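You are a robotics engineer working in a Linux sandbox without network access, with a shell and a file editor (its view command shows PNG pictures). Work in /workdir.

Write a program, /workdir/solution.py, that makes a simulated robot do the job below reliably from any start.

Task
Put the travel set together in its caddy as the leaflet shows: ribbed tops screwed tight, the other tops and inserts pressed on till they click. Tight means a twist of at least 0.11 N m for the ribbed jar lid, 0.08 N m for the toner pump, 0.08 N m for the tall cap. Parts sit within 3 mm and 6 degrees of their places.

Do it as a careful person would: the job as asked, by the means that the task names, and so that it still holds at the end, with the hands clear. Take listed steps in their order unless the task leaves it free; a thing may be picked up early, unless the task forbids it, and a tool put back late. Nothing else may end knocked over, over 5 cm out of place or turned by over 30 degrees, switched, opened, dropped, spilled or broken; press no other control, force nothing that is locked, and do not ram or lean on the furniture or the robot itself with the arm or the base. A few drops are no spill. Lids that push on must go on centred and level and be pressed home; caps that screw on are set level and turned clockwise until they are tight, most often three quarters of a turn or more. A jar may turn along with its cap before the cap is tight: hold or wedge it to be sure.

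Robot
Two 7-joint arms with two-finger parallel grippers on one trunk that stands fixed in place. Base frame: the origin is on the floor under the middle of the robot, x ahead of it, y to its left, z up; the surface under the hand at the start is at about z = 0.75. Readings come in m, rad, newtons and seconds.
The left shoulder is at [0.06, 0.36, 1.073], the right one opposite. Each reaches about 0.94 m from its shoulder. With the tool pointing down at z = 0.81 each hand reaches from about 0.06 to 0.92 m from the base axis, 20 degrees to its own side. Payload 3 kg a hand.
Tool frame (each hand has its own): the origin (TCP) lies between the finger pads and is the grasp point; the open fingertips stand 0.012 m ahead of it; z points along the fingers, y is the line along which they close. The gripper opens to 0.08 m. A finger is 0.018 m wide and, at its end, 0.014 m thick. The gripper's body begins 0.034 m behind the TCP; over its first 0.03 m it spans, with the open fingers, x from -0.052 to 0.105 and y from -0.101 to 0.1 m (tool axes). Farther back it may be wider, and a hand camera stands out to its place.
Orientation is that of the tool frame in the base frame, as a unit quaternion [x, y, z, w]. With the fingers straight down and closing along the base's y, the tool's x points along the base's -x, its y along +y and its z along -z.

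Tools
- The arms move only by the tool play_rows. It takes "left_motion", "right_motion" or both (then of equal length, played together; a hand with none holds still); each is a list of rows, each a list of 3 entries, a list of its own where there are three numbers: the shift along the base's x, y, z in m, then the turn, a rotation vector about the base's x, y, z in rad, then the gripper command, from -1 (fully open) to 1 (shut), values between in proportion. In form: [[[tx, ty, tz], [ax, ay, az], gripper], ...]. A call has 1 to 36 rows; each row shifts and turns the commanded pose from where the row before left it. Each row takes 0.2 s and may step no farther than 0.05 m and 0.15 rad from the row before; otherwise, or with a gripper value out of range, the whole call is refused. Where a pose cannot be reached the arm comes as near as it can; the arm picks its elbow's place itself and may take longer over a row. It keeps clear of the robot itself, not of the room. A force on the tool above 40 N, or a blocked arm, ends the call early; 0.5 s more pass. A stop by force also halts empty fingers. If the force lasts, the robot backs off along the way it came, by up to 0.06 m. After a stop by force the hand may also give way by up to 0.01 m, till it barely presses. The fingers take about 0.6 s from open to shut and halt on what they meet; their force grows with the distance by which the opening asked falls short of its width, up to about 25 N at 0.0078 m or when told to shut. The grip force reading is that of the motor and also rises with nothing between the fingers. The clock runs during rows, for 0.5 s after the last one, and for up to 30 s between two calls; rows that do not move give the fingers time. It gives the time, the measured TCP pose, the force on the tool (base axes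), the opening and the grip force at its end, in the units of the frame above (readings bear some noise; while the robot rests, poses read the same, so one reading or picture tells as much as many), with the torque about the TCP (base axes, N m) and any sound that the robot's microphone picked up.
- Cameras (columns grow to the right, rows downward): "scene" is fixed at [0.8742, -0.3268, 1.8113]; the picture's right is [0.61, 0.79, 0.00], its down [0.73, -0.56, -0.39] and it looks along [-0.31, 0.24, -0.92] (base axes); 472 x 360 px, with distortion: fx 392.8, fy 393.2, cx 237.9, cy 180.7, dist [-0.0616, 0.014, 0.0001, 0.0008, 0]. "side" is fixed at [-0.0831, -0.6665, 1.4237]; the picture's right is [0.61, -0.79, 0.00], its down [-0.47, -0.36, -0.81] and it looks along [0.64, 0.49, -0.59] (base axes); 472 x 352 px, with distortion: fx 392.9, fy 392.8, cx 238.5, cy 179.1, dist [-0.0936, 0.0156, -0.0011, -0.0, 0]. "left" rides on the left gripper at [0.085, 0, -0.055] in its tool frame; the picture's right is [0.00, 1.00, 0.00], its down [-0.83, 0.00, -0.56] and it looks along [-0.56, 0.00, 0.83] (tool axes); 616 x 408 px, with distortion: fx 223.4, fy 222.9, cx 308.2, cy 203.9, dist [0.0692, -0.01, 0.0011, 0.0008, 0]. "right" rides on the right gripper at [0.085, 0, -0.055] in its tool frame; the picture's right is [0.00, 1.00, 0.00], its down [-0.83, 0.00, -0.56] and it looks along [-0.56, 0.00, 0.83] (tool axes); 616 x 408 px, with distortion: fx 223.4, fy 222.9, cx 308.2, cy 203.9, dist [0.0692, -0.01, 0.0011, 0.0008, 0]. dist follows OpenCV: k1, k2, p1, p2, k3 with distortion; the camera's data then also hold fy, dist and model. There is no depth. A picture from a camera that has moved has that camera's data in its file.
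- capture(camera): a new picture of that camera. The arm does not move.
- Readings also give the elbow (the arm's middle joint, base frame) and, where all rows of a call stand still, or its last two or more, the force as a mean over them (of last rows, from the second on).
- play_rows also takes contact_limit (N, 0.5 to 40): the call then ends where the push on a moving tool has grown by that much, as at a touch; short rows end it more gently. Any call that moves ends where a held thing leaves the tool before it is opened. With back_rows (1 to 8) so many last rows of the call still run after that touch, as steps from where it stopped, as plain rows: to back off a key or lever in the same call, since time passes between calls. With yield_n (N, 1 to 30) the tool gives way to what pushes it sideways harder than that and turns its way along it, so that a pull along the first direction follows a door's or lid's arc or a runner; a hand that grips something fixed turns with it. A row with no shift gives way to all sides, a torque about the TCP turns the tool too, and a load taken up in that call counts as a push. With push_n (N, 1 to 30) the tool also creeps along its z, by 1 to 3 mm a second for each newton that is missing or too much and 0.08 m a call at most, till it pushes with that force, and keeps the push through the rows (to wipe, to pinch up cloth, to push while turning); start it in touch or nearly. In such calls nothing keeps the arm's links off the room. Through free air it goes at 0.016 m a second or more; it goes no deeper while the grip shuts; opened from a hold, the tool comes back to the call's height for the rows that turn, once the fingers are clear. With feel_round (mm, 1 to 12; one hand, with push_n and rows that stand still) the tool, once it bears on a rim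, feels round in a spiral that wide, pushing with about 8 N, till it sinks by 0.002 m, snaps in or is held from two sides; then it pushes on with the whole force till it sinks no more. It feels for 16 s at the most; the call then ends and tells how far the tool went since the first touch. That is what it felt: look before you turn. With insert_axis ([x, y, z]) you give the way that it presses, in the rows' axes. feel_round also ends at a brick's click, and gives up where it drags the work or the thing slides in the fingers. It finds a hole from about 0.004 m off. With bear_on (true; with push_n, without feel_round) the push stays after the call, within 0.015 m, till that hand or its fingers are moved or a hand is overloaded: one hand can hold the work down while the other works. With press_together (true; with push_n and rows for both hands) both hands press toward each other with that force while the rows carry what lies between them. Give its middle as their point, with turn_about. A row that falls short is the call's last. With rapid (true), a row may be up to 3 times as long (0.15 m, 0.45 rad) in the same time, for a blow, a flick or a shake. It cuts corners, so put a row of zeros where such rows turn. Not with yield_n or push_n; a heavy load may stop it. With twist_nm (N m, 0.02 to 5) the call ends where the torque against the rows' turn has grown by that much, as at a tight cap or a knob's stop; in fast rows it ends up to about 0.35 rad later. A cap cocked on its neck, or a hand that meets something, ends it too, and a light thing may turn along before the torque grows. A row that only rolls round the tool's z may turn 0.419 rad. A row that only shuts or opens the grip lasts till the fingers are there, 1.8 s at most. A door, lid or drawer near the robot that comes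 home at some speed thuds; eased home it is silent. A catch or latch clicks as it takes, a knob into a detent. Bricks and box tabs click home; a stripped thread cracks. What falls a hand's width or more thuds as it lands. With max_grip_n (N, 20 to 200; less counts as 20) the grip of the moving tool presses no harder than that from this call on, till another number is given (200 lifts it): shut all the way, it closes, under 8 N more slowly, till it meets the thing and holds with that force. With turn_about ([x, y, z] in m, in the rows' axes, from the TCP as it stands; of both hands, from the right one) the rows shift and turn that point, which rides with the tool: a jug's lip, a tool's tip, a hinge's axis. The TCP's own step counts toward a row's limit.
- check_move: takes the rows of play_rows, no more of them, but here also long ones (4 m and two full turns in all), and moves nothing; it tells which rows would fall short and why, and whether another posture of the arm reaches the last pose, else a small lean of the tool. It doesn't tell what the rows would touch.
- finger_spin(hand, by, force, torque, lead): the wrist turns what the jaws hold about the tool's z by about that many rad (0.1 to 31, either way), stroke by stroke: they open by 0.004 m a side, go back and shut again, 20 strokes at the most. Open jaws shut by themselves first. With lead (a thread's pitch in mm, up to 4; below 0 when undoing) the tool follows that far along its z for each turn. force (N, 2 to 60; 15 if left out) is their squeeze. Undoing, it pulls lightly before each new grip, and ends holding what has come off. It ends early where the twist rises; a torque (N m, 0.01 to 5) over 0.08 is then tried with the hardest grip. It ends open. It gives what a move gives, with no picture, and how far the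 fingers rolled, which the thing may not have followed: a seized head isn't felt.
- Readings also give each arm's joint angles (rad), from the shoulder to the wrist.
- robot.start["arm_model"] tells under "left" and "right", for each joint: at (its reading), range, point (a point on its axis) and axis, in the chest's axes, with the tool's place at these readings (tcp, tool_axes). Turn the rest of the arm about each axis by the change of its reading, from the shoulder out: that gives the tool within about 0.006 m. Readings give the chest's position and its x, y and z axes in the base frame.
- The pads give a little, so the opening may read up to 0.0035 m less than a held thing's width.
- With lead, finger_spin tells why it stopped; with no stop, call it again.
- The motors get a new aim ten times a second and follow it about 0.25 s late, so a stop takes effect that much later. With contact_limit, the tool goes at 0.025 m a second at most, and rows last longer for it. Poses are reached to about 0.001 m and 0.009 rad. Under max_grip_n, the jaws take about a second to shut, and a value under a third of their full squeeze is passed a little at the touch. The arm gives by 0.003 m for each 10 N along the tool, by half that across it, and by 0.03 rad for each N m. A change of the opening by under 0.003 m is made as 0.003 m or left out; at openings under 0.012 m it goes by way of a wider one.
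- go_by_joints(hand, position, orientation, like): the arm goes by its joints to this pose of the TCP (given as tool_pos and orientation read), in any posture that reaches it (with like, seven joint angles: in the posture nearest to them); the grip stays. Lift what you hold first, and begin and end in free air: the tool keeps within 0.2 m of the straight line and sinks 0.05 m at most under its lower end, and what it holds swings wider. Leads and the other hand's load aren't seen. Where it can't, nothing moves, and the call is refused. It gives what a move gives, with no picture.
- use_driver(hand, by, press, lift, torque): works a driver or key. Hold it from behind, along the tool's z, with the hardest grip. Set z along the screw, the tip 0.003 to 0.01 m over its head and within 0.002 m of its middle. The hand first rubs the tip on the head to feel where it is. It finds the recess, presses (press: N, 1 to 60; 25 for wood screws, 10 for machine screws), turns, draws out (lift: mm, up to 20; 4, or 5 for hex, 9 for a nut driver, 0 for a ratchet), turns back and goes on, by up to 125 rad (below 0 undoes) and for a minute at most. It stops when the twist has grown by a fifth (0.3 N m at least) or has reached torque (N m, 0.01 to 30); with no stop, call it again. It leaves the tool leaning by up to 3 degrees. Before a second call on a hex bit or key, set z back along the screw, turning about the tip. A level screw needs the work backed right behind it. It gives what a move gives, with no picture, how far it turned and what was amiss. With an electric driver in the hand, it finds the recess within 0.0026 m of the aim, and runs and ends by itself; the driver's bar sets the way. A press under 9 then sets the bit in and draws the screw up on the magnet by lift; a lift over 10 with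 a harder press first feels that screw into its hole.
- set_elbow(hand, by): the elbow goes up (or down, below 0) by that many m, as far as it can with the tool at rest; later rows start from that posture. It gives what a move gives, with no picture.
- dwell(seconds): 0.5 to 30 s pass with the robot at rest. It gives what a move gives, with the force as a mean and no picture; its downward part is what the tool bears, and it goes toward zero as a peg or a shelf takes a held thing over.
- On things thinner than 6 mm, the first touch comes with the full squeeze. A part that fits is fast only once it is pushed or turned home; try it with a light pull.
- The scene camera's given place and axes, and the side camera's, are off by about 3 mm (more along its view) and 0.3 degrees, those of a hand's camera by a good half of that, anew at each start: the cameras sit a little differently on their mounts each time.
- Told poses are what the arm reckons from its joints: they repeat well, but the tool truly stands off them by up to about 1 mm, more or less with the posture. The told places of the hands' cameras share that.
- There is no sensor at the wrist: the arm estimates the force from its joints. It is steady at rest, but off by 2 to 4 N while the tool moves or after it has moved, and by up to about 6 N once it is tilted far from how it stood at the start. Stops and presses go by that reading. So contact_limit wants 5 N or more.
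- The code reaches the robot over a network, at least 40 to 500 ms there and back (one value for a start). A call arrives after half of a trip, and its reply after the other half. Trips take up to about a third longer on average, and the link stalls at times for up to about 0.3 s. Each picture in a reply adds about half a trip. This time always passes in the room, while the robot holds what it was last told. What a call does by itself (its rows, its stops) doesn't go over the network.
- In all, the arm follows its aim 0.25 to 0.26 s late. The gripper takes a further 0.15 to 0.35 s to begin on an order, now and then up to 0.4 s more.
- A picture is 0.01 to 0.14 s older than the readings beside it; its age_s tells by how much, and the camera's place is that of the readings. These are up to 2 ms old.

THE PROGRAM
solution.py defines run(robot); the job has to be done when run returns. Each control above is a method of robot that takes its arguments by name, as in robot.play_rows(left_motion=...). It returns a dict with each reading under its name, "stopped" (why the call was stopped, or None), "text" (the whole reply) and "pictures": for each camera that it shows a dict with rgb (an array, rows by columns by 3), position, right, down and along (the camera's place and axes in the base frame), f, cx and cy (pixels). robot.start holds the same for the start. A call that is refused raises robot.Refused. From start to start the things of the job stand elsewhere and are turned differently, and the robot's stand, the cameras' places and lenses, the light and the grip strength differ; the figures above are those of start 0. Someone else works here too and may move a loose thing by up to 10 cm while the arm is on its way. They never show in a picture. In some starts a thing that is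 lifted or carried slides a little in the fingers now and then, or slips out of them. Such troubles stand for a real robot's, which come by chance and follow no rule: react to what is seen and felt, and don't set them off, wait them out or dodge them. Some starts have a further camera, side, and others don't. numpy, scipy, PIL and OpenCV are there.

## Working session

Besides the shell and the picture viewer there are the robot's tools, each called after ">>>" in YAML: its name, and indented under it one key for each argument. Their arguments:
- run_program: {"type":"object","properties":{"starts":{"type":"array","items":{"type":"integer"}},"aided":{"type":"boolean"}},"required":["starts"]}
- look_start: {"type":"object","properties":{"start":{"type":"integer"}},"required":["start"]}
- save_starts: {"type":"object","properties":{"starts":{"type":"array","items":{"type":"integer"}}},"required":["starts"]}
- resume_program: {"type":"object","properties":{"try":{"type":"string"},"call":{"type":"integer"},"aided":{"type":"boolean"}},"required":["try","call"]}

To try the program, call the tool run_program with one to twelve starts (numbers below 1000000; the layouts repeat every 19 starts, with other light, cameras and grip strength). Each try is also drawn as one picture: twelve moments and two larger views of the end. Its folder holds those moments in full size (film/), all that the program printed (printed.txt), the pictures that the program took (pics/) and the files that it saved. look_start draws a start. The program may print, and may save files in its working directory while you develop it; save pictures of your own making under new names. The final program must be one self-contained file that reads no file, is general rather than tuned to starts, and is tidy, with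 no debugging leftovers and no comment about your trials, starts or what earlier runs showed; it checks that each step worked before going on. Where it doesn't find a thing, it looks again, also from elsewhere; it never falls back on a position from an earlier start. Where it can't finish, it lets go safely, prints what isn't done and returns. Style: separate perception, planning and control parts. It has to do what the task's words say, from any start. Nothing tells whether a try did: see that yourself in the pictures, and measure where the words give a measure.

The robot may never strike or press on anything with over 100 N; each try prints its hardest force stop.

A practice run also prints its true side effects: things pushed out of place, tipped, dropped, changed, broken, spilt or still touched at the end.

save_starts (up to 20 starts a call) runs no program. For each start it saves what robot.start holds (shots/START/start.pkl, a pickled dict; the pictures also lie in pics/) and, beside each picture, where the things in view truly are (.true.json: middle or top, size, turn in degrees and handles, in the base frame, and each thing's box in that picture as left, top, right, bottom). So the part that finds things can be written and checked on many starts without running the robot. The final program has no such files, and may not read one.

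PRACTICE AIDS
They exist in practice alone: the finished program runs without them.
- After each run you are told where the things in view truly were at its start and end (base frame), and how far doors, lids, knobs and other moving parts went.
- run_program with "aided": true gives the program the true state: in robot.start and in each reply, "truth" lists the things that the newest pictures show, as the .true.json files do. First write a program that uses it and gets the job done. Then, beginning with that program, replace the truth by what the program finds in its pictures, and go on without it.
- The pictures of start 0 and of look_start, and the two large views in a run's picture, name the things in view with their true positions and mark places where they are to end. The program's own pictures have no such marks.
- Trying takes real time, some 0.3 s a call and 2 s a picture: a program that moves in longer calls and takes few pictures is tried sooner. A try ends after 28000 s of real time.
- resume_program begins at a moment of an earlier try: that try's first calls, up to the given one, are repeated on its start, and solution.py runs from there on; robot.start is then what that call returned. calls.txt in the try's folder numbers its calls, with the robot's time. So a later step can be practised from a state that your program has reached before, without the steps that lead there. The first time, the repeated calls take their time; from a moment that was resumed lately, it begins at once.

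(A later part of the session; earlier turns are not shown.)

```bash
cd /workdir; cat src/c1_camera.py src/c2_fit.py src/c3_search.py
```

```text
# ======================================================================================================================
# Perception
# ======================================================================================================================

CAMERA_MOUNT = pose(turn([0, -0.5972, 0]) @ turn([0, 0, np.pi / 2]), [0.085, 0, -0.055])


class View:
    """One picture of a hand's camera, with the pose of the tool when it was taken."""

    def __init__(self, picture, hand, opening, mount=CAMERA_MOUNT):
        self.rgb = picture["rgb"]
        self.hand, self.opening = hand, opening
        u, _, v = np.linalg.svd(np.array([picture["right"], picture["down"], picture["along"]], float).T)
        self.tool = pose(u @ v, picture["position"]) @ inverse(CAMERA_MOUNT)
        self.mount = mount
        self.focal = np.array([picture["f"], picture.get("fy", picture["f"])])
        self.centre = np.array([picture["cx"], picture["cy"]])
        self.distortion = np.array(picture.get("dist", np.zeros(5)), float)
        self.gain = np.ones(3, np.float32)

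    @cached_property
    def image(self):
        return self.rgb.astype(np.float32)

    @cached_property
    def tones(self):
        """Redness, blueness and brightness of each pixel, on a logarithmic scale."""
        logs = cv2.log(cv2.GaussianBlur(self.image, (3, 3), 0.6) * self.gain + 8)
        return cv2.transform(logs, np.array([[1, -1, 0], [0, -1, 1], [1 / 3, 1 / 3, 1 / 3]]))

    @property
    def camera(self):
        return self.tool @ self.mount

    @property
    def eye(self):
        return self.camera[:3, 3]

    def pixels(self, local):
        """Pixels of points given in the camera's frame; points far outside the view come out far outside, too."""
        depth = np.maximum(local[..., 2], 1e-3)
        x, y = local[..., 0] / depth, local[..., 1] / depth
        k1, k2, p1, p2, k3 = self.distortion
        r2 = np.minimum(x * x + y * y, 3.0)
        radial = 1 + r2 * (k1 + r2 * (k2 + r2 * k3))
        bent = [x * radial + 2 * p1 * x * y + p2 * (r2 + 2 * x * x), y * radial + p1 * (r2 + 2 * y * y) + 2 * p2 * x * y]
        return np.clip(np.stack(bent, -1) * self.focal + self.centre, -3e3, 3e3)

    def project(self, points):
        return self.pixels(apply(inverse(self.camera), points))

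    def rays(self, pixels):
        matrix = np.array([[self.focal[0], 0, self.centre[0]], [0, self.focal[1], self.centre[1]], [0, 0, 1]])
        flat = cv2.undistortPointsIter(np.asarray(pixels, float).reshape(-1, 1, 2), matrix, self.distortion, None, None,
                                       (cv2.TERM_CRITERIA_COUNT, 20, 0)).reshape(-1, 2)
        return unit(np.c_[flat, np.ones(len(flat))] @ self.camera[:3, :3].T)

    def framed(self, pixels, border=3):
        rows, columns = self.rgb.shape[:2]
        u, v = pixels[..., 0], pixels[..., 1]
        return (u > border) & (u < columns - border) & (v > border + 3) & (v < rows - border)


def sample(image, pixels):
    """The image's values at the pixels, interpolated."""
    flat = pixels.reshape(-1, 2).astype(np.float32)
    spare = -len(flat) % 256
    grid = np.vstack([flat, np.zeros((spare + 256 * (len(flat) == 0), 2), np.float32)]).reshape(-1, 256, 2)
    values = cv2.remap(image, grid, None, cv2.INTER_LINEAR, borderMode=cv2.BORDER_REPLICATE)
    return values.reshape((-1,) + image.shape[2:])[:len(flat)].reshape(pixels.shape[:-1] + image.shape[2:])


def edge_profiles(image, pixels, normals, reach):
    """Offsets along the normals, the pixels there, and the relative contrast of an edge at each."""
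    offsets = np.arange(-reach - 1, reach + 1.01, 0.5)
    lines = pixels[:, None] + offsets[:, None] * normals[:, None]
    aside = (normals[:, ::-1] * [1, -1])[:, None]
    values = (sample(image, lines - aside) + sample(image, lines) + sample(image, lines + aside)) / 3
    slope = values[:, 4:] + values[:, 3:-1] - values[:, 1:-3] - values[:, :-4]
    scale = values.mean(1, keepdims=True)
    scale = 0.5 * scale + 0.5 * scale.mean(2, keepdims=True) + 12
    return offsets[2:-2], lines[:, 2:-2], np.sqrt(((slope / scale) ** 2).mean(2)) / 3


def edge_peaks(offsets, contrast):
    """The contrast where it has a local peak (else 0), and the peaks' offsets to a fraction of a pixel."""
    left, middle, right = contrast[:, :-2], contrast[:, 1:-1], contrast[:, 2:]
    peak = (middle >= left) & (middle > right)
    shift = 0.25 * (right - left) / np.maximum(2 * middle - left - right, 1e-6)
    return np.where(peak, middle, 0), offsets[1:-1] + np.where(peak, shift, 0)




@dataclass
class Fit:
    """A fitted pose, the share of the expected edges that were found there, and the number of edge points in view."""

    pose: np.ndarray
    support: float = 0.0
    points: int = 0
    spread: np.ndarray = None
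    fill: float = 0.0
    worth: float = 0.0


def behind_fingers(view, points, margin=1.5 * MM):
    """Which points the view's own gripper hides."""
    to_tool = inverse(view.tool)
    eye, local = view.mount[:3, 3], apply(to_tool, points)
    boxes = gripper_boxes(view.opening)[:7] + margin * np.array([-1, 1])[:, None]
    with np.errstate(divide="ignore", invalid="ignore"):
        crossings = (boxes[None] - eye) / (local - eye)[:, None, None]
    enter, leave = crossings.min(2).max(2), crossings.max(2).min(2)
    return ((enter < leave) & (leave > 0) & (enter < 1)).any(1)


def in_sight(view, points, others=(), margin=1.0 * MM):
    """Which points are in the picture and hidden neither by the gripper nor by the other (shape, pose) pairs."""
    seen = view.framed(view.project(points)) & ~behind_fingers(view, points)
    if seen.any():
        middle = points[seen].mean(0)
        size, way = np.linalg.norm(points[seen] - middle, axis=1).max(), view.eye - middle
        for shape, T in others:
            offset = apply(T, shape.middle) - middle
            if np.linalg.norm(offset - np.clip(offset @ way / (way @ way), 0, 1) * way) < size + shape.reach:
                back = inverse(T)
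                seen[seen] = ~shape.hides(apply(back, points[seen]), apply(back, view.eye), margin, skip=2 * margin + MM)
    return seen


def visible_edges(shape, T, view, others):
    places, tangents, _, outline = shape.edges(apply(inverse(T), view.eye))
    seen = in_sight(view, apply(T, places), others) if others is not None else slice(None)
    return places[seen], tangents[seen], outline[seen]


def match_edges(view, points, tangents, reach):
    """For points on edges of a model: how far off the picture's edge is, its contrast, and how the distance changes
    as the points move (pixels per m), with the length in pixels that each point stands for."""
    pixels = view.project(points)
    slopes = (view.project(points[:, None] + 1e-4 * np.eye(3)) - pixels[:, None]) / 1e-4
    along = np.einsum("ni,nij->nj", tangents, slopes)
    across = unit(along)[:, ::-1] * [1, -1]
    offsets, _, contrast = edge_profiles(view.image, pixels, across, reach)
    peaks, at = edge_peaks(offsets, contrast)
    best = (np.minimum(peaks, 0.25) * np.exp(-(at / reach) ** 2)).argmax(1)[:, None]
    gap, contrast = np.take_along_axis(at, best, 1)[:, 0], np.take_along_axis(peaks, best, 1)[:, 0]
    return gap, contrast, np.einsum("nij,nj->ni", slopes, across), np.linalg.norm(along, axis=1)


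def stiffness(shift, tilt, axes=np.eye(3)):
    """How firmly a fit is tied to its prior pose, given the expected errors along and about the axes."""
    frame = np.kron(np.eye(2), axes)
    return frame @ np.diag(1 / np.r_[np.ones(3) * shift, np.ones(3) * tilt] ** 2) @ frame.T


def fit_pose(shape, prior, views, tie, others=(), reaches=(6, 4, 3, 2, 2), start=None, pivot=None):
    """Moves a shape until its edges lie on those in the pictures. The tie holds its pivot (its foot) near the prior."""
    T = prior if start is None else start
    pivot = np.zeros(3) if pivot is None else pivot
    for step, reach in enumerate(reaches):
        if step % 3 == 0:
            edges = [(view, *visible_edges(shape, T, view, others)[:2]) for view in views]
            edges = [edge for edge in edges if len(edge[1]) > 5]
            if not edges:
                return Fit(T)
        centre, rows = apply(T, pivot), []
        for view, places, tangents in edges:
            points = apply(T, places)
            gap, contrast, slope, length = match_edges(view, points, tangents @ T[:3, :3].T, reach)
            rows.append(np.c_[gap, contrast, np.minimum(length * shape.spacing / 4, 1), slope, np.cross(points - centre, slope)])
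        rows = np.vstack(rows)
        gap, found, share, J = rows[:, 0], np.clip(rows[:, 1] / 0.05 - 0.3, 0, 1), rows[:, 2], rows[:, 3:]
        error = np.r_[apply(prior, pivot) - centre, rotvec_of(prior[:3, :3] @ T[:3, :3].T)]
        move, scale = np.zeros(6), 0.3 * reach
        for _ in range(4):
            weights = share * found / (1 + ((gap - J @ move) / scale) ** 2) ** 2 / (2 * scale) ** 2
            information = (J.T * weights) @ J + tie
            move = np.linalg.solve(information, (J.T * weights) @ gap + tie @ error)
        T = shifted(turned_about(T, move[3:], centre), move[:3])
    close = np.exp(-0.5 * ((gap - J @ move) / 0.8) ** 2)
    return Fit(T, float((share * found * close).sum() / share.sum()), len(gap), np.sqrt(np.diag(np.linalg.inv(information))))


class PadEdges:
    """The straight edges of the two finger pads that the hand's own camera sees, in the tool frame."""

    spacing = 1.0 * MM
    SIZE = (7.5, -4.7, 10.5, 2.0, 10.1, 8.92, -6.2)

    def __init__(self, opening):
        side, rear, tip, inner, outer, link, far = self.SIZE
        lines = [((side, inner, tip), (side, outer, tip)), ((side, outer, tip), (side, outer, rear)),
                 ((side, link, rear), (-side, link, rear)), ((-side, link, far), (-side, inner, far))]
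        places, tangents = [], []
        for (a, b), mirror in itertools.product(np.array(lines) * MM + [0, opening / 2, 0], ([1, 1, 1], [1, -1, 1])):
            places.append(np.linspace(a, b, 12)[2:-2] * mirror)
            tangents.append(np.tile(unit(b - a) * mirror, (8, 1)))
        self.places, self.tangents = np.vstack(places), np.vstack(tangents)

    def edges(self, _eye):
        return self.places, self.tangents, None, np.ones(len(self.places), bool)


def find_mount(views):
    """Where a camera truly sits on its gripper, from pictures with equally open fingers; and how well they fit."""
    view = copy.copy(views[0])
    view.image, view.tool, view.mount = np.mean([v.image for v in views], 0), np.eye(4), CAMERA_MOUNT
    tie, pads = stiffness(3 * MM, [0.002, 0.002, 0.004], CAMERA_MOUNT[:3, :3]), PadEdges(view.opening)
    fits = [fit_pose(pads, np.eye(4), [view], tie, None, (7, 5, 4, 3, 2, 2, 1.5), pose(None, shift), view.eye)
            for shift in [np.zeros(3), *(3 * MM * CAMERA_MOUNT[:3, :2].T), *(-3 * MM * CAMERA_MOUNT[:3, :2].T)]]
    best = max(fits, key=lambda fit: fit.support)
    return inverse(best.pose) @ CAMERA_MOUNT, best.support


MAT_COLOUR = np.array([88.0, 102.0, 105.0])
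STRAY = 0.05


def colour_gain(views):
    """The factors that bring a camera's colours to those of the table of materials, judged by the mat."""
    colours = np.vstack([cv2.blur(view.rgb, (3, 3))[20:260:4, ::4].reshape(-1, 3) for view in views]).astype(float)
    r, g, b = np.log(colours + 4).T
    wood = np.median(g[(r - g > 0.25) & (g - b > 0.6)])
    mat = (b - r > 0.03) & (b - r < 0.5) & (g - r > 0.03) & (np.abs(b - g) < 0.2) & (np.abs(g - wood) < 0.35)
    return (MAT_COLOUR / np.median(colours[mat], 0)).astype(np.float32)


def likeness(tones, material):
    """The density of the material's tones at each pixel's tone."""
    total = 0
    for cloud in np.array(MATERIALS[material]) / 100:
        (a, b, c), spread = cloud[6:], cloud[3:6]
        whiten = np.linalg.inv(np.linalg.cholesky(np.array([[1, a, b], [a, 1, c], [b, c, 1]]) * np.outer(spread, spread)))
        squares = cv2.transform(tones, np.c_[whiten, -whiten @ cloud[:3]]) ** 2
        fall = 1 + cv2.transform(squares, np.full((1, 3), 0.2))
        total = total + np.float32(0.07 * np.linalg.det(whiten) / len(MATERIALS[material])) / (fall * fall) ** 2
    return total


def raster(area, cell, border=0.0):
    """A grid of places that covers a convex polygon and a border round it, and which of them lie in the polygon."""
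    low, high = area.min(0) - border, area.max(0) + border
    grid = np.dstack(np.meshgrid(*map(np.arange, low, high, [cell, cell]), indexing="ij"))
    corners = np.round((area - low) / cell).astype(np.int32)[:, ::-1]
    return grid, cv2.fillConvexPoly(np.zeros(grid.shape[:2], np.uint8), corners, 1) > 0


def around(point, reach, table=None):
    """A rectangle round a point, as far as it is on the table."""
    area = np.asarray(point)[:2] + np.array([[-1, -1], [1, -1], [1, 1], [-1, 1]]) * reach
    if table is not None:
        size, common = cv2.intersectConvexConvex(area.astype(np.float32), table.astype(np.float32))
        return common[:, 0].astype(float) if size > 0 else area
    return area


def by_rays(view, test):
    """A test of the camera's rays, made on a coarse grid and spread over the whole picture."""
    rows, columns = view.rgb.shape[:2]
    grid = np.dstack(np.meshgrid(np.arange(4, columns, 8), np.arange(4, rows, 8)))
    passed = test(view.rays(grid)).reshape(grid.shape[:2]).astype(np.float32)
    return cv2.resize(passed, (columns, rows), interpolation=cv2.INTER_NEAREST)


def view_depth(view):
    """How far each pixel sees: not at all on the gripper and at the picture's border, else far."""
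    depth = 9 * by_rays(view, lambda rays: ~behind_fingers(view, view.eye + rays))
    depth[:4] = depth[-1] = depth[:, 0] = depth[:, -1] = 0
    return depth


def looks_onto(view, table):
    """1 for the pixels whose rays meet the table top, else 0."""
    sides = np.roll(table, -1, 0) - table

    def test(rays):
        offsets = (view.eye + rays * (TABLE - view.eye[2]) / np.minimum(rays[:, 2:], -1e-3))[:, None, :2] - table
        turns = sides[:, 0] * offsets[..., 1] - sides[:, 1] * offsets[..., 0]
        return (turns > 0).all(1) | (turns < 0).all(1)
    return by_rays(view, test)


def find_table(views):
    """The outline of the wooden table top, as far as the pictures show it."""
    grid, _ = raster(around([0.55, 0], np.array([0.6, 0.9])), 6 * MM)
    places, total = np.dstack([grid, np.full(grid.shape[:2], TABLE)]), 0
    for view in views:
        seen = in_sight(view, places.reshape(-1, 3)).reshape(grid.shape[:2])
        total = total + seen * np.where(likeness(sample(view.tones, view.project(places)), "wood") > 10 * STRAY, 1, -0.3)
    wood = cv2.morphologyEx((total > 0).astype(np.uint8), cv2.MORPH_OPEN, np.ones((5, 5)))
    return cv2.approxPolyDP(cv2.convexHull(grid[wood > 0].astype(np.float32)), 4 * MM, True)[:, 0].astype(float)


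class Evidence:
    """What some pictures say about where a thing is, beyond what the table and the known things explain."""

    def __init__(self, views, table, ground=("wood", "mat")):
        self.views = views
        self.ground = [STRAY + sum(likeness(view.tones, material) for material in ground) for view in views]
        self.depth = [view_depth(view) for view in views]
        self.unclaimed = [looks_onto(view, table).astype(np.float32) for view in views]

    def explain(self, shape, T):
        """Takes a known thing into account: it claims the pixels that look like it and hides what is behind it."""
        cloud = apply(T, shape.cloud)
        for view, ground, depth, unclaimed in zip(self.views, self.ground, self.depth, self.unclaimed):
            ahead = (cloud - view.eye) @ view.camera[:3, 2] > 10 * MM
            if ahead.sum() < 3:
                continue
            outline = cv2.convexHull(np.round(view.project(cloud[ahead])).astype(np.int32))
            inside = cv2.dilate(cv2.fillConvexPoly(np.zeros(depth.shape, np.uint8), outline, 1), np.ones((3, 3))) > 0
            if inside.any():
                own = sum(likeness(view.tones[inside][None], material)[0] for material, _ in shape.paint)
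                unclaimed[inside] *= 3 * own < ground[inside]
                away = np.linalg.norm(apply(T, shape.heart) - view.eye) + max(0.0, 2 * (shape.reach - 50 * MM))
                depth[inside] = np.minimum(depth[inside], away + 0.5 * shape.half_width)

    def votes(self, shape):
        """For each view and material of the shape: from -1 (ground) to 1 (that material) for each pixel.

        Stray colours say nothing against a mat, since things stand on it."""
        found = [np.array([likeness(view.tones, material) for material, _ in shape.paint]) for view in self.views]
        if shape is SHAPES["mat"]:
            found = [own + STRAY for own in found]
        return [np.minimum((own - ground) / (own + ground), unclaimed)
                for own, ground, unclaimed in zip(found, self.ground, self.unclaimed)]

    def lookup(self, k, points):
        """The pixels of points in view k, whether they are in sight, and the unit vectors to its eye."""
        view, depth = self.views[k], self.depth[k]
        pixels = (view.project(points) + 0.5).astype(np.int32)
        u, v = np.clip(pixels[..., 0], 0, depth.shape[1] - 1), np.clip(pixels[..., 1], 0, depth.shape[0] - 1)
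        sight = view.eye - points
        away = np.sqrt(np.einsum("...i,...i", sight, sight))
        return u, v, away < depth[v, u], sight / away[..., None]

    def score(self, shape, votes, R, hearts, swell=1.0):
        """For poses given by axes and hearts: the votes summed over the outline's area, and that area in sight.

        Both are means over the views, in units of the shape's mean outline area."""
        points, normals, areas, coats = shape.sparse_skin
        turns = R.transpose(0, 2, 1)
        points, normals = hearts[:, None] + swell * (points - shape.heart) @ turns, normals @ turns
        total, seen = 0, 0
        for k, vote in enumerate(votes):
            u, v, visible, sight = self.lookup(k, points)
            weights = np.maximum(np.einsum("npi,npi->np", normals, sight), 0) * visible * areas
            total, seen = total + (weights * vote[coats, v, u]).sum(1), seen + weights.sum(1)
        scale = 4 * swell ** 2 / areas.sum() / len(votes)
        return total * scale, seen * scale

    def spots(self, shape, votes, area, heights, count):
        """How strongly and where the shape's colours gather within the area (a convex polygon), the best first."""
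        cell = max(4 * MM, shape.half_width / 12)
        grid, within = raster(area, cell, 2 * shape.half_width)
        size = 2 * int(0.7 * shape.half_width / cell) + 1
        best = np.full(grid.shape[:2], -1.0)
        for height in heights:
            total, seen = 0, 0
            for k, vote in enumerate(votes):
                u, v, visible, _ = self.lookup(k, np.dstack([grid, np.full(grid.shape[:2], height)]))
                total, seen = total + vote[:, v, u].max(0) * visible, seen + visible
            mean = total / (seen + 0.25 * len(votes))
            best = np.maximum(best, cv2.blur(mean, (size, size)) - np.maximum(cv2.blur(mean, (3 * size, 3 * size)) + 0.2, 0))
        found, best = [], np.where(within, best, -2)
        while not found or (len(found) < count and best.max() > max(found[0][0] - 0.7, -0.4)):
            peak = np.unravel_index(best.argmax(), best.shape)
            found.append((best[peak], grid[peak]))
            best[np.linalg.norm(grid - grid[peak], axis=2) < 1.5 * shape.half_width] = -2
        return found


def resting_heights(shape, R):
    """How high the shape's heart is above its lowest point, for each of the axes R."""
    return -(R[:, 2] @ (shape.cloud - shape.heart).T).min(1)


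def climb(evidence, shape, votes, R, places, tumbling, random):
    """Improves poses by trial and error, keeping ever fewer of them. Each rests on the table or a mat."""
    places = np.c_[places, np.full(len(places), (TABLE + MAT) / 2)]
    twists = [0.25, 0.25, 0.35] if tumbling else [0, 0, 0.15]
    for keep, trials, reach in ((60, 6, 1.0), (16, 12, 1.0), (10, 14, 0.7), (6, 16, 0.5), (5, 20, 0.3), (4, 20, 0.2), (4, 20, 0.1)):
        n = min(keep, len(R))
        noise = random.normal(size=(n, trials, 6)) * reach * (np.arange(trials) > 0)[:, None]
        R = turn((noise[..., 3:] * twists).reshape(-1, 3)) @ np.repeat(R[:n], trials, 0)
        places = (places[:n, None] + noise[..., :3] * [0.3 * shape.half_width, 0.3 * shape.half_width, 4 * MM]).reshape(-1, 3)
        places[:, 2] = np.clip(places[:, 2], TABLE, MAT)
        scores = evidence.score(shape, votes, R, places + np.outer(resting_heights(shape, R), UP))[0].reshape(n, trials)
        chosen = (np.arange(n) * trials + scores.argmax(1))[np.argsort(-scores.max(1))]
        R, places = R[chosen], places[chosen]
    hearts = places + np.outer(resting_heights(shape, R), UP)
    return [pose(axes, heart - axes @ shape.heart) for axes, heart in zip(R, hearts)]
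```

```bash
cd /workdir; cat src/c4_find.py src/c5_scene.py src/d1_kinematics.py
```

```text
LOOSE_ORDER = ("square jar", "toner bottle", "jar lid", "talc shaker", "roller bottle", "tall cap", "talc cap", "cream refill",
               "brush handle", "brush head", "lip balm", "toner pump", "sifter", "balm cap", "pump button", "roller ball",
               "ball holder", "wide cover", "narrow cover")
CONVINCING, PLAIN = 1.4, 2.0
LEAFLET_LEAN = 31 * DEG
STAND_ON_MAT = pose(None, [88 * MM, 101 * MM, 6 * MM])
PUMP_IN_STAND = pose(None, [0, 0, 3.5 * MM])


def tilt_of(T):
    return angle_between(T[:3, 2], UP)


def upright(T, pivot=np.zeros(3)):
    return turned_about(T, swing(T[:3, 2], UP), apply(T, pivot))


def flipped(shape, T):
    return turned_about(T, np.pi * T[:3, 0], apply(T, shape.heart))


def attitudes(shape):
    """A spread of the ways in which a loose part may lean, lie or stand on its head."""
    slender = shape.height > 4 * shape.half_width
    tilts = [(15, 4), (60, 6), (90, 20 if slender else 10), (180, shape.height < 3 * shape.half_width)]
    spins = [0, 45 * DEG] if shape.square else [0]
    return [turn(way * UP) @ turn([0, tilt * DEG, 0]) @ turn(spin * UP) for tilt, count in tilts
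            for way in np.arange(count) * 2 * np.pi / max(count, 1) for spin in spins[:2 if tilt < 30 else 1]]


def floor_under(points, mats, margin=0.0):
    """The height of the table or mat under each point, with the mats taken larger by the margin."""
    half = SHAPES["mat"].solids[0].core + MM + margin
    on_mat = [(np.abs(apply(inverse(mat), points)[..., :2]) < half).all(-1) for mat in mats]
    return np.where(np.any(on_mat, 0), MAT, TABLE)


def unrest(shape, T, mats):
    """How far a pose would have a thing sink into the table or a mat, or float above them."""
    cloud = apply(T, shape.cloud)
    sunk = (floor_under(cloud, mats, -4 * MM) - cloud[:, 2]).max()
    afloat = (cloud[:, 2] - floor_under(cloud, mats, 4 * MM)).min()
    return max(sunk - 2 * MM, afloat - 2 * MM, 0.0)


def judged(evidence, shape, votes, fit):
    """Adds how well the colours fill the fit's outline and stop there, and what the fit is worth in all."""
    R, heart = fit.pose[None, :3, :3], apply(fit.pose, shape.heart)[None]
    (total,), (seen,) = evidence.score(shape, votes, R, heart)
    (wide_total,), (wide_seen,) = evidence.score(shape, votes, R, heart, 1.5)
    beyond = (wide_total - total) / max(wide_seen - seen, 0.1)
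    fit.fill = float(total / max(seen, 0.1) - max(beyond + 0.2, 0))
    fit.worth = fit.fill * min(seen, 1.3) ** 0.5 + 1.5 * fit.support
    return fit


def candidates(evidence, shape, votes, spots, axes, tumbling, random):
    """The few distinct poses near the spots that cover the shape's colours best."""
    places, axes = map(np.array, zip(*itertools.product(spots, axes)))
    found = []
    for T in climb(evidence, shape, votes, axes, places, tumbling, random):
        marks = apply(T, [np.zeros(3), 2 * shape.middle, [shape.radius * shape.square, 0, 0]])
        if all(np.abs(marks - other).max() > 0.25 * shape.half_width for _, other in found):
            found.append((T, marks))
    return [T for T, _ in found[:4]]


def find_standing(shape, evidence, area, yaws, random, lean=0.0):
    """Finds a large thing that stands on the table at about one of the yaws."""
    votes = evidence.votes(shape)
    axes = [turn(yaw * UP) @ turn([0, lean, 0]) for yaw in yaws]
    spots = [spot for _, spot in evidence.spots(shape, votes, area, [TABLE + shape.heart[2] * np.cos(lean)], 3)]
    poses = [raised(T, TABLE - T[2, 3]) for T in candidates(evidence, shape, votes, spots, axes, False, random)]
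    if shape is SHAPES["caddy"]:
        poses += [T @ pose(turn(np.pi * UP)) for T in poses]
    tie = stiffness([10 * MM, 10 * MM, 0.5 * MM], [0.001, 0.001, 0.1])
    fits = [judged(evidence, shape, votes, fit_pose(shape, T, evidence.views, tie, (), (14, 10, 7, 5, 3, 2))) for T in poses]
    return max(fits, key=lambda fit: fit.worth, default=None)


def fit_loose(shape, T, views, others):
    """Fits a loose part; one that all but stands upright is taken to do so."""
    fit = fit_pose(shape, T, views, stiffness(4 * MM, 0.2), others, (5, 4, 3, 3, 2, 2), pivot=shape.heart)
    if tilt_of(fit.pose) < 14 * DEG:
        prior = upright(fit.pose, shape.heart)
        prior[2, 3] = TABLE if abs(prior[2, 3] - TABLE) < 3 * MM else MAT if abs(prior[2, 3] - MAT) < 5 * MM else prior[2, 3]
        tie = stiffness([3 * MM, 3 * MM, 0.7 * MM], [0.002, 0.002, 0.1])
        level_fit = fit_pose(shape, prior, views, tie, others, (3, 2, 2))
        if level_fit.support > fit.support - (0.1 if tilt_of(fit.pose) < 5 * DEG else 0.02):
            return level_fit
    return fit


def find_loose(name, evidence, area, others, mats, random):
    """Finds a part that stands, leans or lies within the area."""
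    shape = SHAPES[name]
    votes = evidence.votes(shape)

    def rated(T):
        fit = judged(evidence, shape, votes, fit_loose(shape, T, evidence.views, others))
        fit.worth -= unrest(shape, fit.pose, mats) / (10 * MM) + 0.2 * (tilt_of(fit.pose) > 105 * DEG)
        return fit

    spins = [turn(spin * DEG * UP) for spin in ([0, 30, 60] if shape.square else [0])]
    fits = []
    for rank, (strength, spot) in enumerate(evidence.spots(shape, votes, area, [TABLE + shape.heart[2], TABLE + shape.half_width], 12)):
        best = max([fit.worth for fit in fits], default=0)
        if best > CONVINCING and (rank > 2 or strength < 0.1):
            break
        here = [rated(T) for T in candidates(evidence, shape, votes, [spot], spins, False, random)[:2]]
        if max(fit.worth for fit in here) < PLAIN:
            here += [rated(T) for T in candidates(evidence, shape, votes, [spot], attitudes(shape), True, random)[:3]]
        fits += here
    best = max(fits, key=lambda fit: fit.worth)
    if tilt_of(best.pose) > 45 * DEG:
        return max(best, rated(flipped(shape, best.pose)), key=lambda fit: fit.worth)
    return best


def bare_ground(views, table, mats):
    """Points of the table top and its mats, each with the radius of the empty ground round it."""
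    cell = 5 * MM
    grid, within = raster(table, cell, 3 * cell)
    places, total = np.dstack([grid, np.full(grid.shape[:2], (TABLE + MAT) / 2)]), 0
    for view in views:
        tones = sample(view.tones, view.project(places))
        seen = in_sight(view, places.reshape(-1, 3)).reshape(grid.shape[:2])
        total = total + seen * np.where(likeness(tones, "wood") + likeness(tones, "mat") > 4 * STRAY, 1, -0.7)
    empty = (total > 0) | (floor_under(places, mats) == MAT)
    empty = cv2.morphologyEx(empty.astype(np.uint8), cv2.MORPH_CLOSE, np.ones((3, 3)))
    inland = cv2.distanceTransform(within.astype(np.uint8), cv2.DIST_L2, 5) * cell - 0.025
    radii = np.minimum(cv2.distanceTransform(empty, cv2.DIST_L2, 5) * cell, inland)
    return places[::3, ::3].reshape(-1, 3), radii[::3, ::3].ravel()


class Scene:
    """What is known about the things on the table."""

    def __init__(self):
        self.poses = {}
        self.placed = []
        self.table = self.bare = None

    @property
    def mats(self):
        return [self.poses[name] for name in ("left mat", "right mat") if name in self.poses]

    @property
    def loose(self):
        return [name for name in self.poses if name in STEPS and name not in self.placed]

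    def things(self, ignore=()):
        """The shapes and poses of all that rises above the mats."""
        return [(SHAPES[name], T) for name, T in self.poses.items() if name not in ignore and not name.endswith("mat")]

    def obstacles(self, ignore=()):
        """Points on the things; the basket counts as taller for its handles and wares."""
        clouds = [apply(T, shape.sparse_cloud * [1, 1, 1.25 if shape is SHAPES["basket"] else 1]) for shape, T in self.things(ignore)]
        return np.vstack([np.zeros((0, 3)), *clouds])

    def seat(self, name):
        """Where a part belongs, going by the nearest of its carriers that is in place."""
        onto, (x, y) = STEPS[name].onto, WELLS.get(name, (0, 0))
        base = self.poses[onto] if onto == "caddy" or onto in self.placed else self.seat(onto)
        return base @ pose(None, [x * MM, y * MM, STEPS[name].seat])

    def socket(self, name, kind):
        """The pose of a part in its "seat", or of the pump as it hangs in its "stand" or loose in the bottle's "neck"."""
        if kind == "stand":
            return self.poses["pump stand"] @ PUMP_IN_STAND
        return raised(self.seat(name), (kind == "neck") * (STEPS[name].travel + 4 * MM))

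    def stack(self, name):
        """The parts that are in place in the well where this one belongs, the lowest first."""
        return tuple(part for part in self.placed if carriers(part)[-1] == carriers(name)[-1])

    def loose_near(self, places, but):
        """The loose parts near any of the places, those first that are the most in a hand's way."""
        gaps = {}
        for name in set(self.loose) - {but}:
            cloud = apply(self.poses[name], SHAPES[name].sparse_cloud)
            distances = np.linalg.norm(cloud[:, None, :2] - np.array(places)[:, :2], axis=2).min(1)
            if distances.min() < 0.13:
                gaps[name] = (distances - 2 * (cloud[:, 2] - TABLE)).min()
        return sorted(gaps, key=gaps.get)

    def free_spots(self, name, shun):
        """A few flat, empty spots with their costs: the more room round them and the nearer to the part, the better."""
        reach, (points, radii) = SHAPES[name].reach, self.bare
        flat = floor_under(points, self.mats, reach + 6 * MM) == floor_under(points, self.mats, -reach - 6 * MM)
        points = points[flat & (radii > reach + 6 * MM)]
        points[:, 2] = floor_under(points, self.mats)
        gaps = cKDTree(self.obstacles((name,))[:, :2]).query(points[:, :2])[0] - reach
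        origin = self.poses.get(name, self.poses["caddy"])[:3, 3]
        costs = 2 * np.linalg.norm(points - origin, axis=1) + 0.03 / np.clip(gaps, MM, 0.12)
        from_mats = np.min([np.abs(apply(inverse(mat), points)[:, :2]).max(1) for mat in self.mats], axis=0)
        costs[(gaps < 12 * MM) | (from_mats > 0.3) | (points[:, 0] > self.poses["leaflet"][0, 3])] = np.inf
        for place in shun:
            costs[np.linalg.norm(points[:, :2] - place[:2], axis=1) < 0.14 + reach] = np.inf
        spots = []
        while len(spots) < 12 and np.isfinite(costs).any():
            spots.append((costs.min(), points[costs.argmin()]))
            costs[np.linalg.norm(points - spots[-1][1], axis=1) < 0.06] = np.inf
        return spots


# ======================================================================================================================
# Planning
# ======================================================================================================================


def waypoints(corners, step, twist):
    """Poses along straight moves from corner to corner, at most a step and a twist apart."""
    poses = [corners[0]]
    for A, B in itertools.pairwise(corners):
        size = max(np.linalg.norm(B[:3, 3] - A[:3, 3]) / step, turn_between(A, B) / twist)
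        poses += [blend(A, B, t) for t in np.linspace(0, 1, int(np.ceil(size - 1e-6)) + 1)[1:]]
    return np.array(poses)


class Kinematics:
    """Forward and inverse kinematics of one arm, for many postures at once."""

    REST = np.array([0.0, 0.2, 0.0, 2.0, 0.0, 1.0, -0.785])
    REST_PULL = np.array([0.3, 0.2, 1.0, 0.1, 0.3, 0.1, 0.05])
    BALLS = np.array([0.09, 0.08, 0.08, 0.075, 0.065, 0.125])

    def __init__(self, model, chest):
        self.at = np.array(model["at"])
        self.low, self.high = np.array(model["range"]).T
        self.points = apply(chest, model["point"])
        self.axes = unit(np.array(model["axis"]) @ chest[:3, :3].T)
        u, _, v = np.linalg.svd(np.array(model["tool_axes"]).T)
        self.tool = chest @ pose(u @ v, model["tcp"])
        self.skews = np.cross(np.eye(3)[None], self.axes[:, None])

    def forward(self, q):
        """For postures q (n x 7): points on the joints' axes, the axes, the tool's axes and its place."""
        q = np.atleast_2d(q) - self.at
        R, t = np.tile(np.eye(3), (len(q), 1, 1)), np.zeros((len(q), 3))
        points, axes = [], []
        for j, K in enumerate(self.skews):
            points.append(R @ self.points[j] + t)
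            axes.append(R @ self.axes[j])
            angle = q[:, j, None, None]
            R = R @ (np.eye(3) + np.sin(angle) * K + (1 - np.cos(angle)) * (K @ K))
            t = points[-1] - R @ self.points[j]
        return np.stack(points, 1), np.stack(axes, 1), R @ self.tool[:3, :3], R @ self.tool[:3, 3] + t

    def tools(self, q):
        return np.array([pose(R, p) for R, p in zip(*self.forward(q)[2:])])

    def balls(self, q):
        """The middles of balls that enclose the arm from its elbow on; the last one encloses the gripper."""
        points, _, R, p = self.forward(q)
        forearm = [points[:, 3] + t * (points[:, 4] - points[:, 3]) for t in np.linspace(0, 1, 4)]
        return np.stack([*forearm, p - 0.2 * R[:, :, 2], p - 0.07 * R[:, :, 2]], 1)

    def solve(self, goals, seeds, settle, rounds):
        """Postures near the seeds that reach the goals, and which of them do.

        With settle they also move toward a relaxed posture; without it they change as little as they can, as the
        arm's own controller does.
        """
        q = np.array(np.atleast_2d(seeds), float)
        goals = np.broadcast_to(np.reshape(goals, (-1, 4, 4)), (len(q), 4, 4))
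        for i in range(rounds + 1):
            points, axes, R, p = self.forward(q)
            error = np.c_[goals[:, :3, 3] - p, 0.3 * rotvec_of(goals[:, :3, :3] @ R.transpose(0, 2, 1))]
            size = np.linalg.norm(error, axis=1)
            settling = settle and i < rounds - 6
            if i == rounds or (size.max(initial=0) < 5e-4 and not settling):
                return q, size < 2e-3
            J = np.concatenate([np.cross(axes, p[:, None] - points), 0.3 * axes], 2).transpose(0, 2, 1)
            damping = (1e-5 + 0.02 * size[:, None, None]) * np.eye(6)
            solver = J.transpose(0, 2, 1) @ np.linalg.inv(J @ J.transpose(0, 2, 1) + damping)
            free = np.zeros_like(q)
            if settling:
                free = self.REST_PULL * (self.REST - q) * 0.4
                free += 1.5 * (np.maximum(self.low + 0.4 - q, 0) - np.maximum(q - self.high + 0.4, 0))
            step = free + (solver @ (error - (J @ free[..., None])[..., 0])[..., None])[..., 0]
            step /= np.maximum(1, np.abs(step).max(1, keepdims=True) / 0.5)
            q = np.clip(q + step, self.low, self.high)

    def slack(self, q):
        """How far each posture is from its nearest joint limit, or from a stretched elbow.

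        The bend of the elbow follows from the tool's distance alone, so it needs less reserve."""
        return np.minimum((np.minimum(q - self.low, self.high - q) * [1, 1, 1, 2, 1, 1, 1]).min(-1), q[..., 3] - 0.7)

    def relaxed(self, goals):
        """For each goal a relaxed posture that reaches it, and its slack (below 0 where there is none)."""
        goals = np.reshape(goals, (-1, 4, 4))
        seeds = np.tile(self.REST, (len(goals), 1))
        away = goals[:, :3, 3] - 0.2 * goals[:, :3, 2] - self.points[0]
        seeds[:, 0] = np.clip(-np.arctan2(away[:, 1], away[:, 0]), -2, 2)
        _, axes, R, _ = self.forward(seeds)
        roll = np.einsum("ni,ni->n", rotvec_of(goals[:, :3, :3] @ R.transpose(0, 2, 1)), axes[:, 6])
        seeds[:, 6] = np.clip(seeds[:, 6] + roll, self.low[6], self.high[6])
        q, reached = self.solve(goals, seeds, True, 30)
        return q, np.where(reached, self.slack(q), -1.0)

    def follow(self, q, corners):
        """The postures that the arm goes through on straight moves, or None if it runs into a limit."""
        postures, least = [q], min(0.1, self.slack(q) - 0.02)
        for goal in waypoints(corners, 0.06, 0.3)[1:]:
            (q,), (reached,) = self.solve(goal, q, False, 8)
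            if not reached or self.slack(q) < least:
                return None
            postures.append(q)
        return np.array(postures)
```

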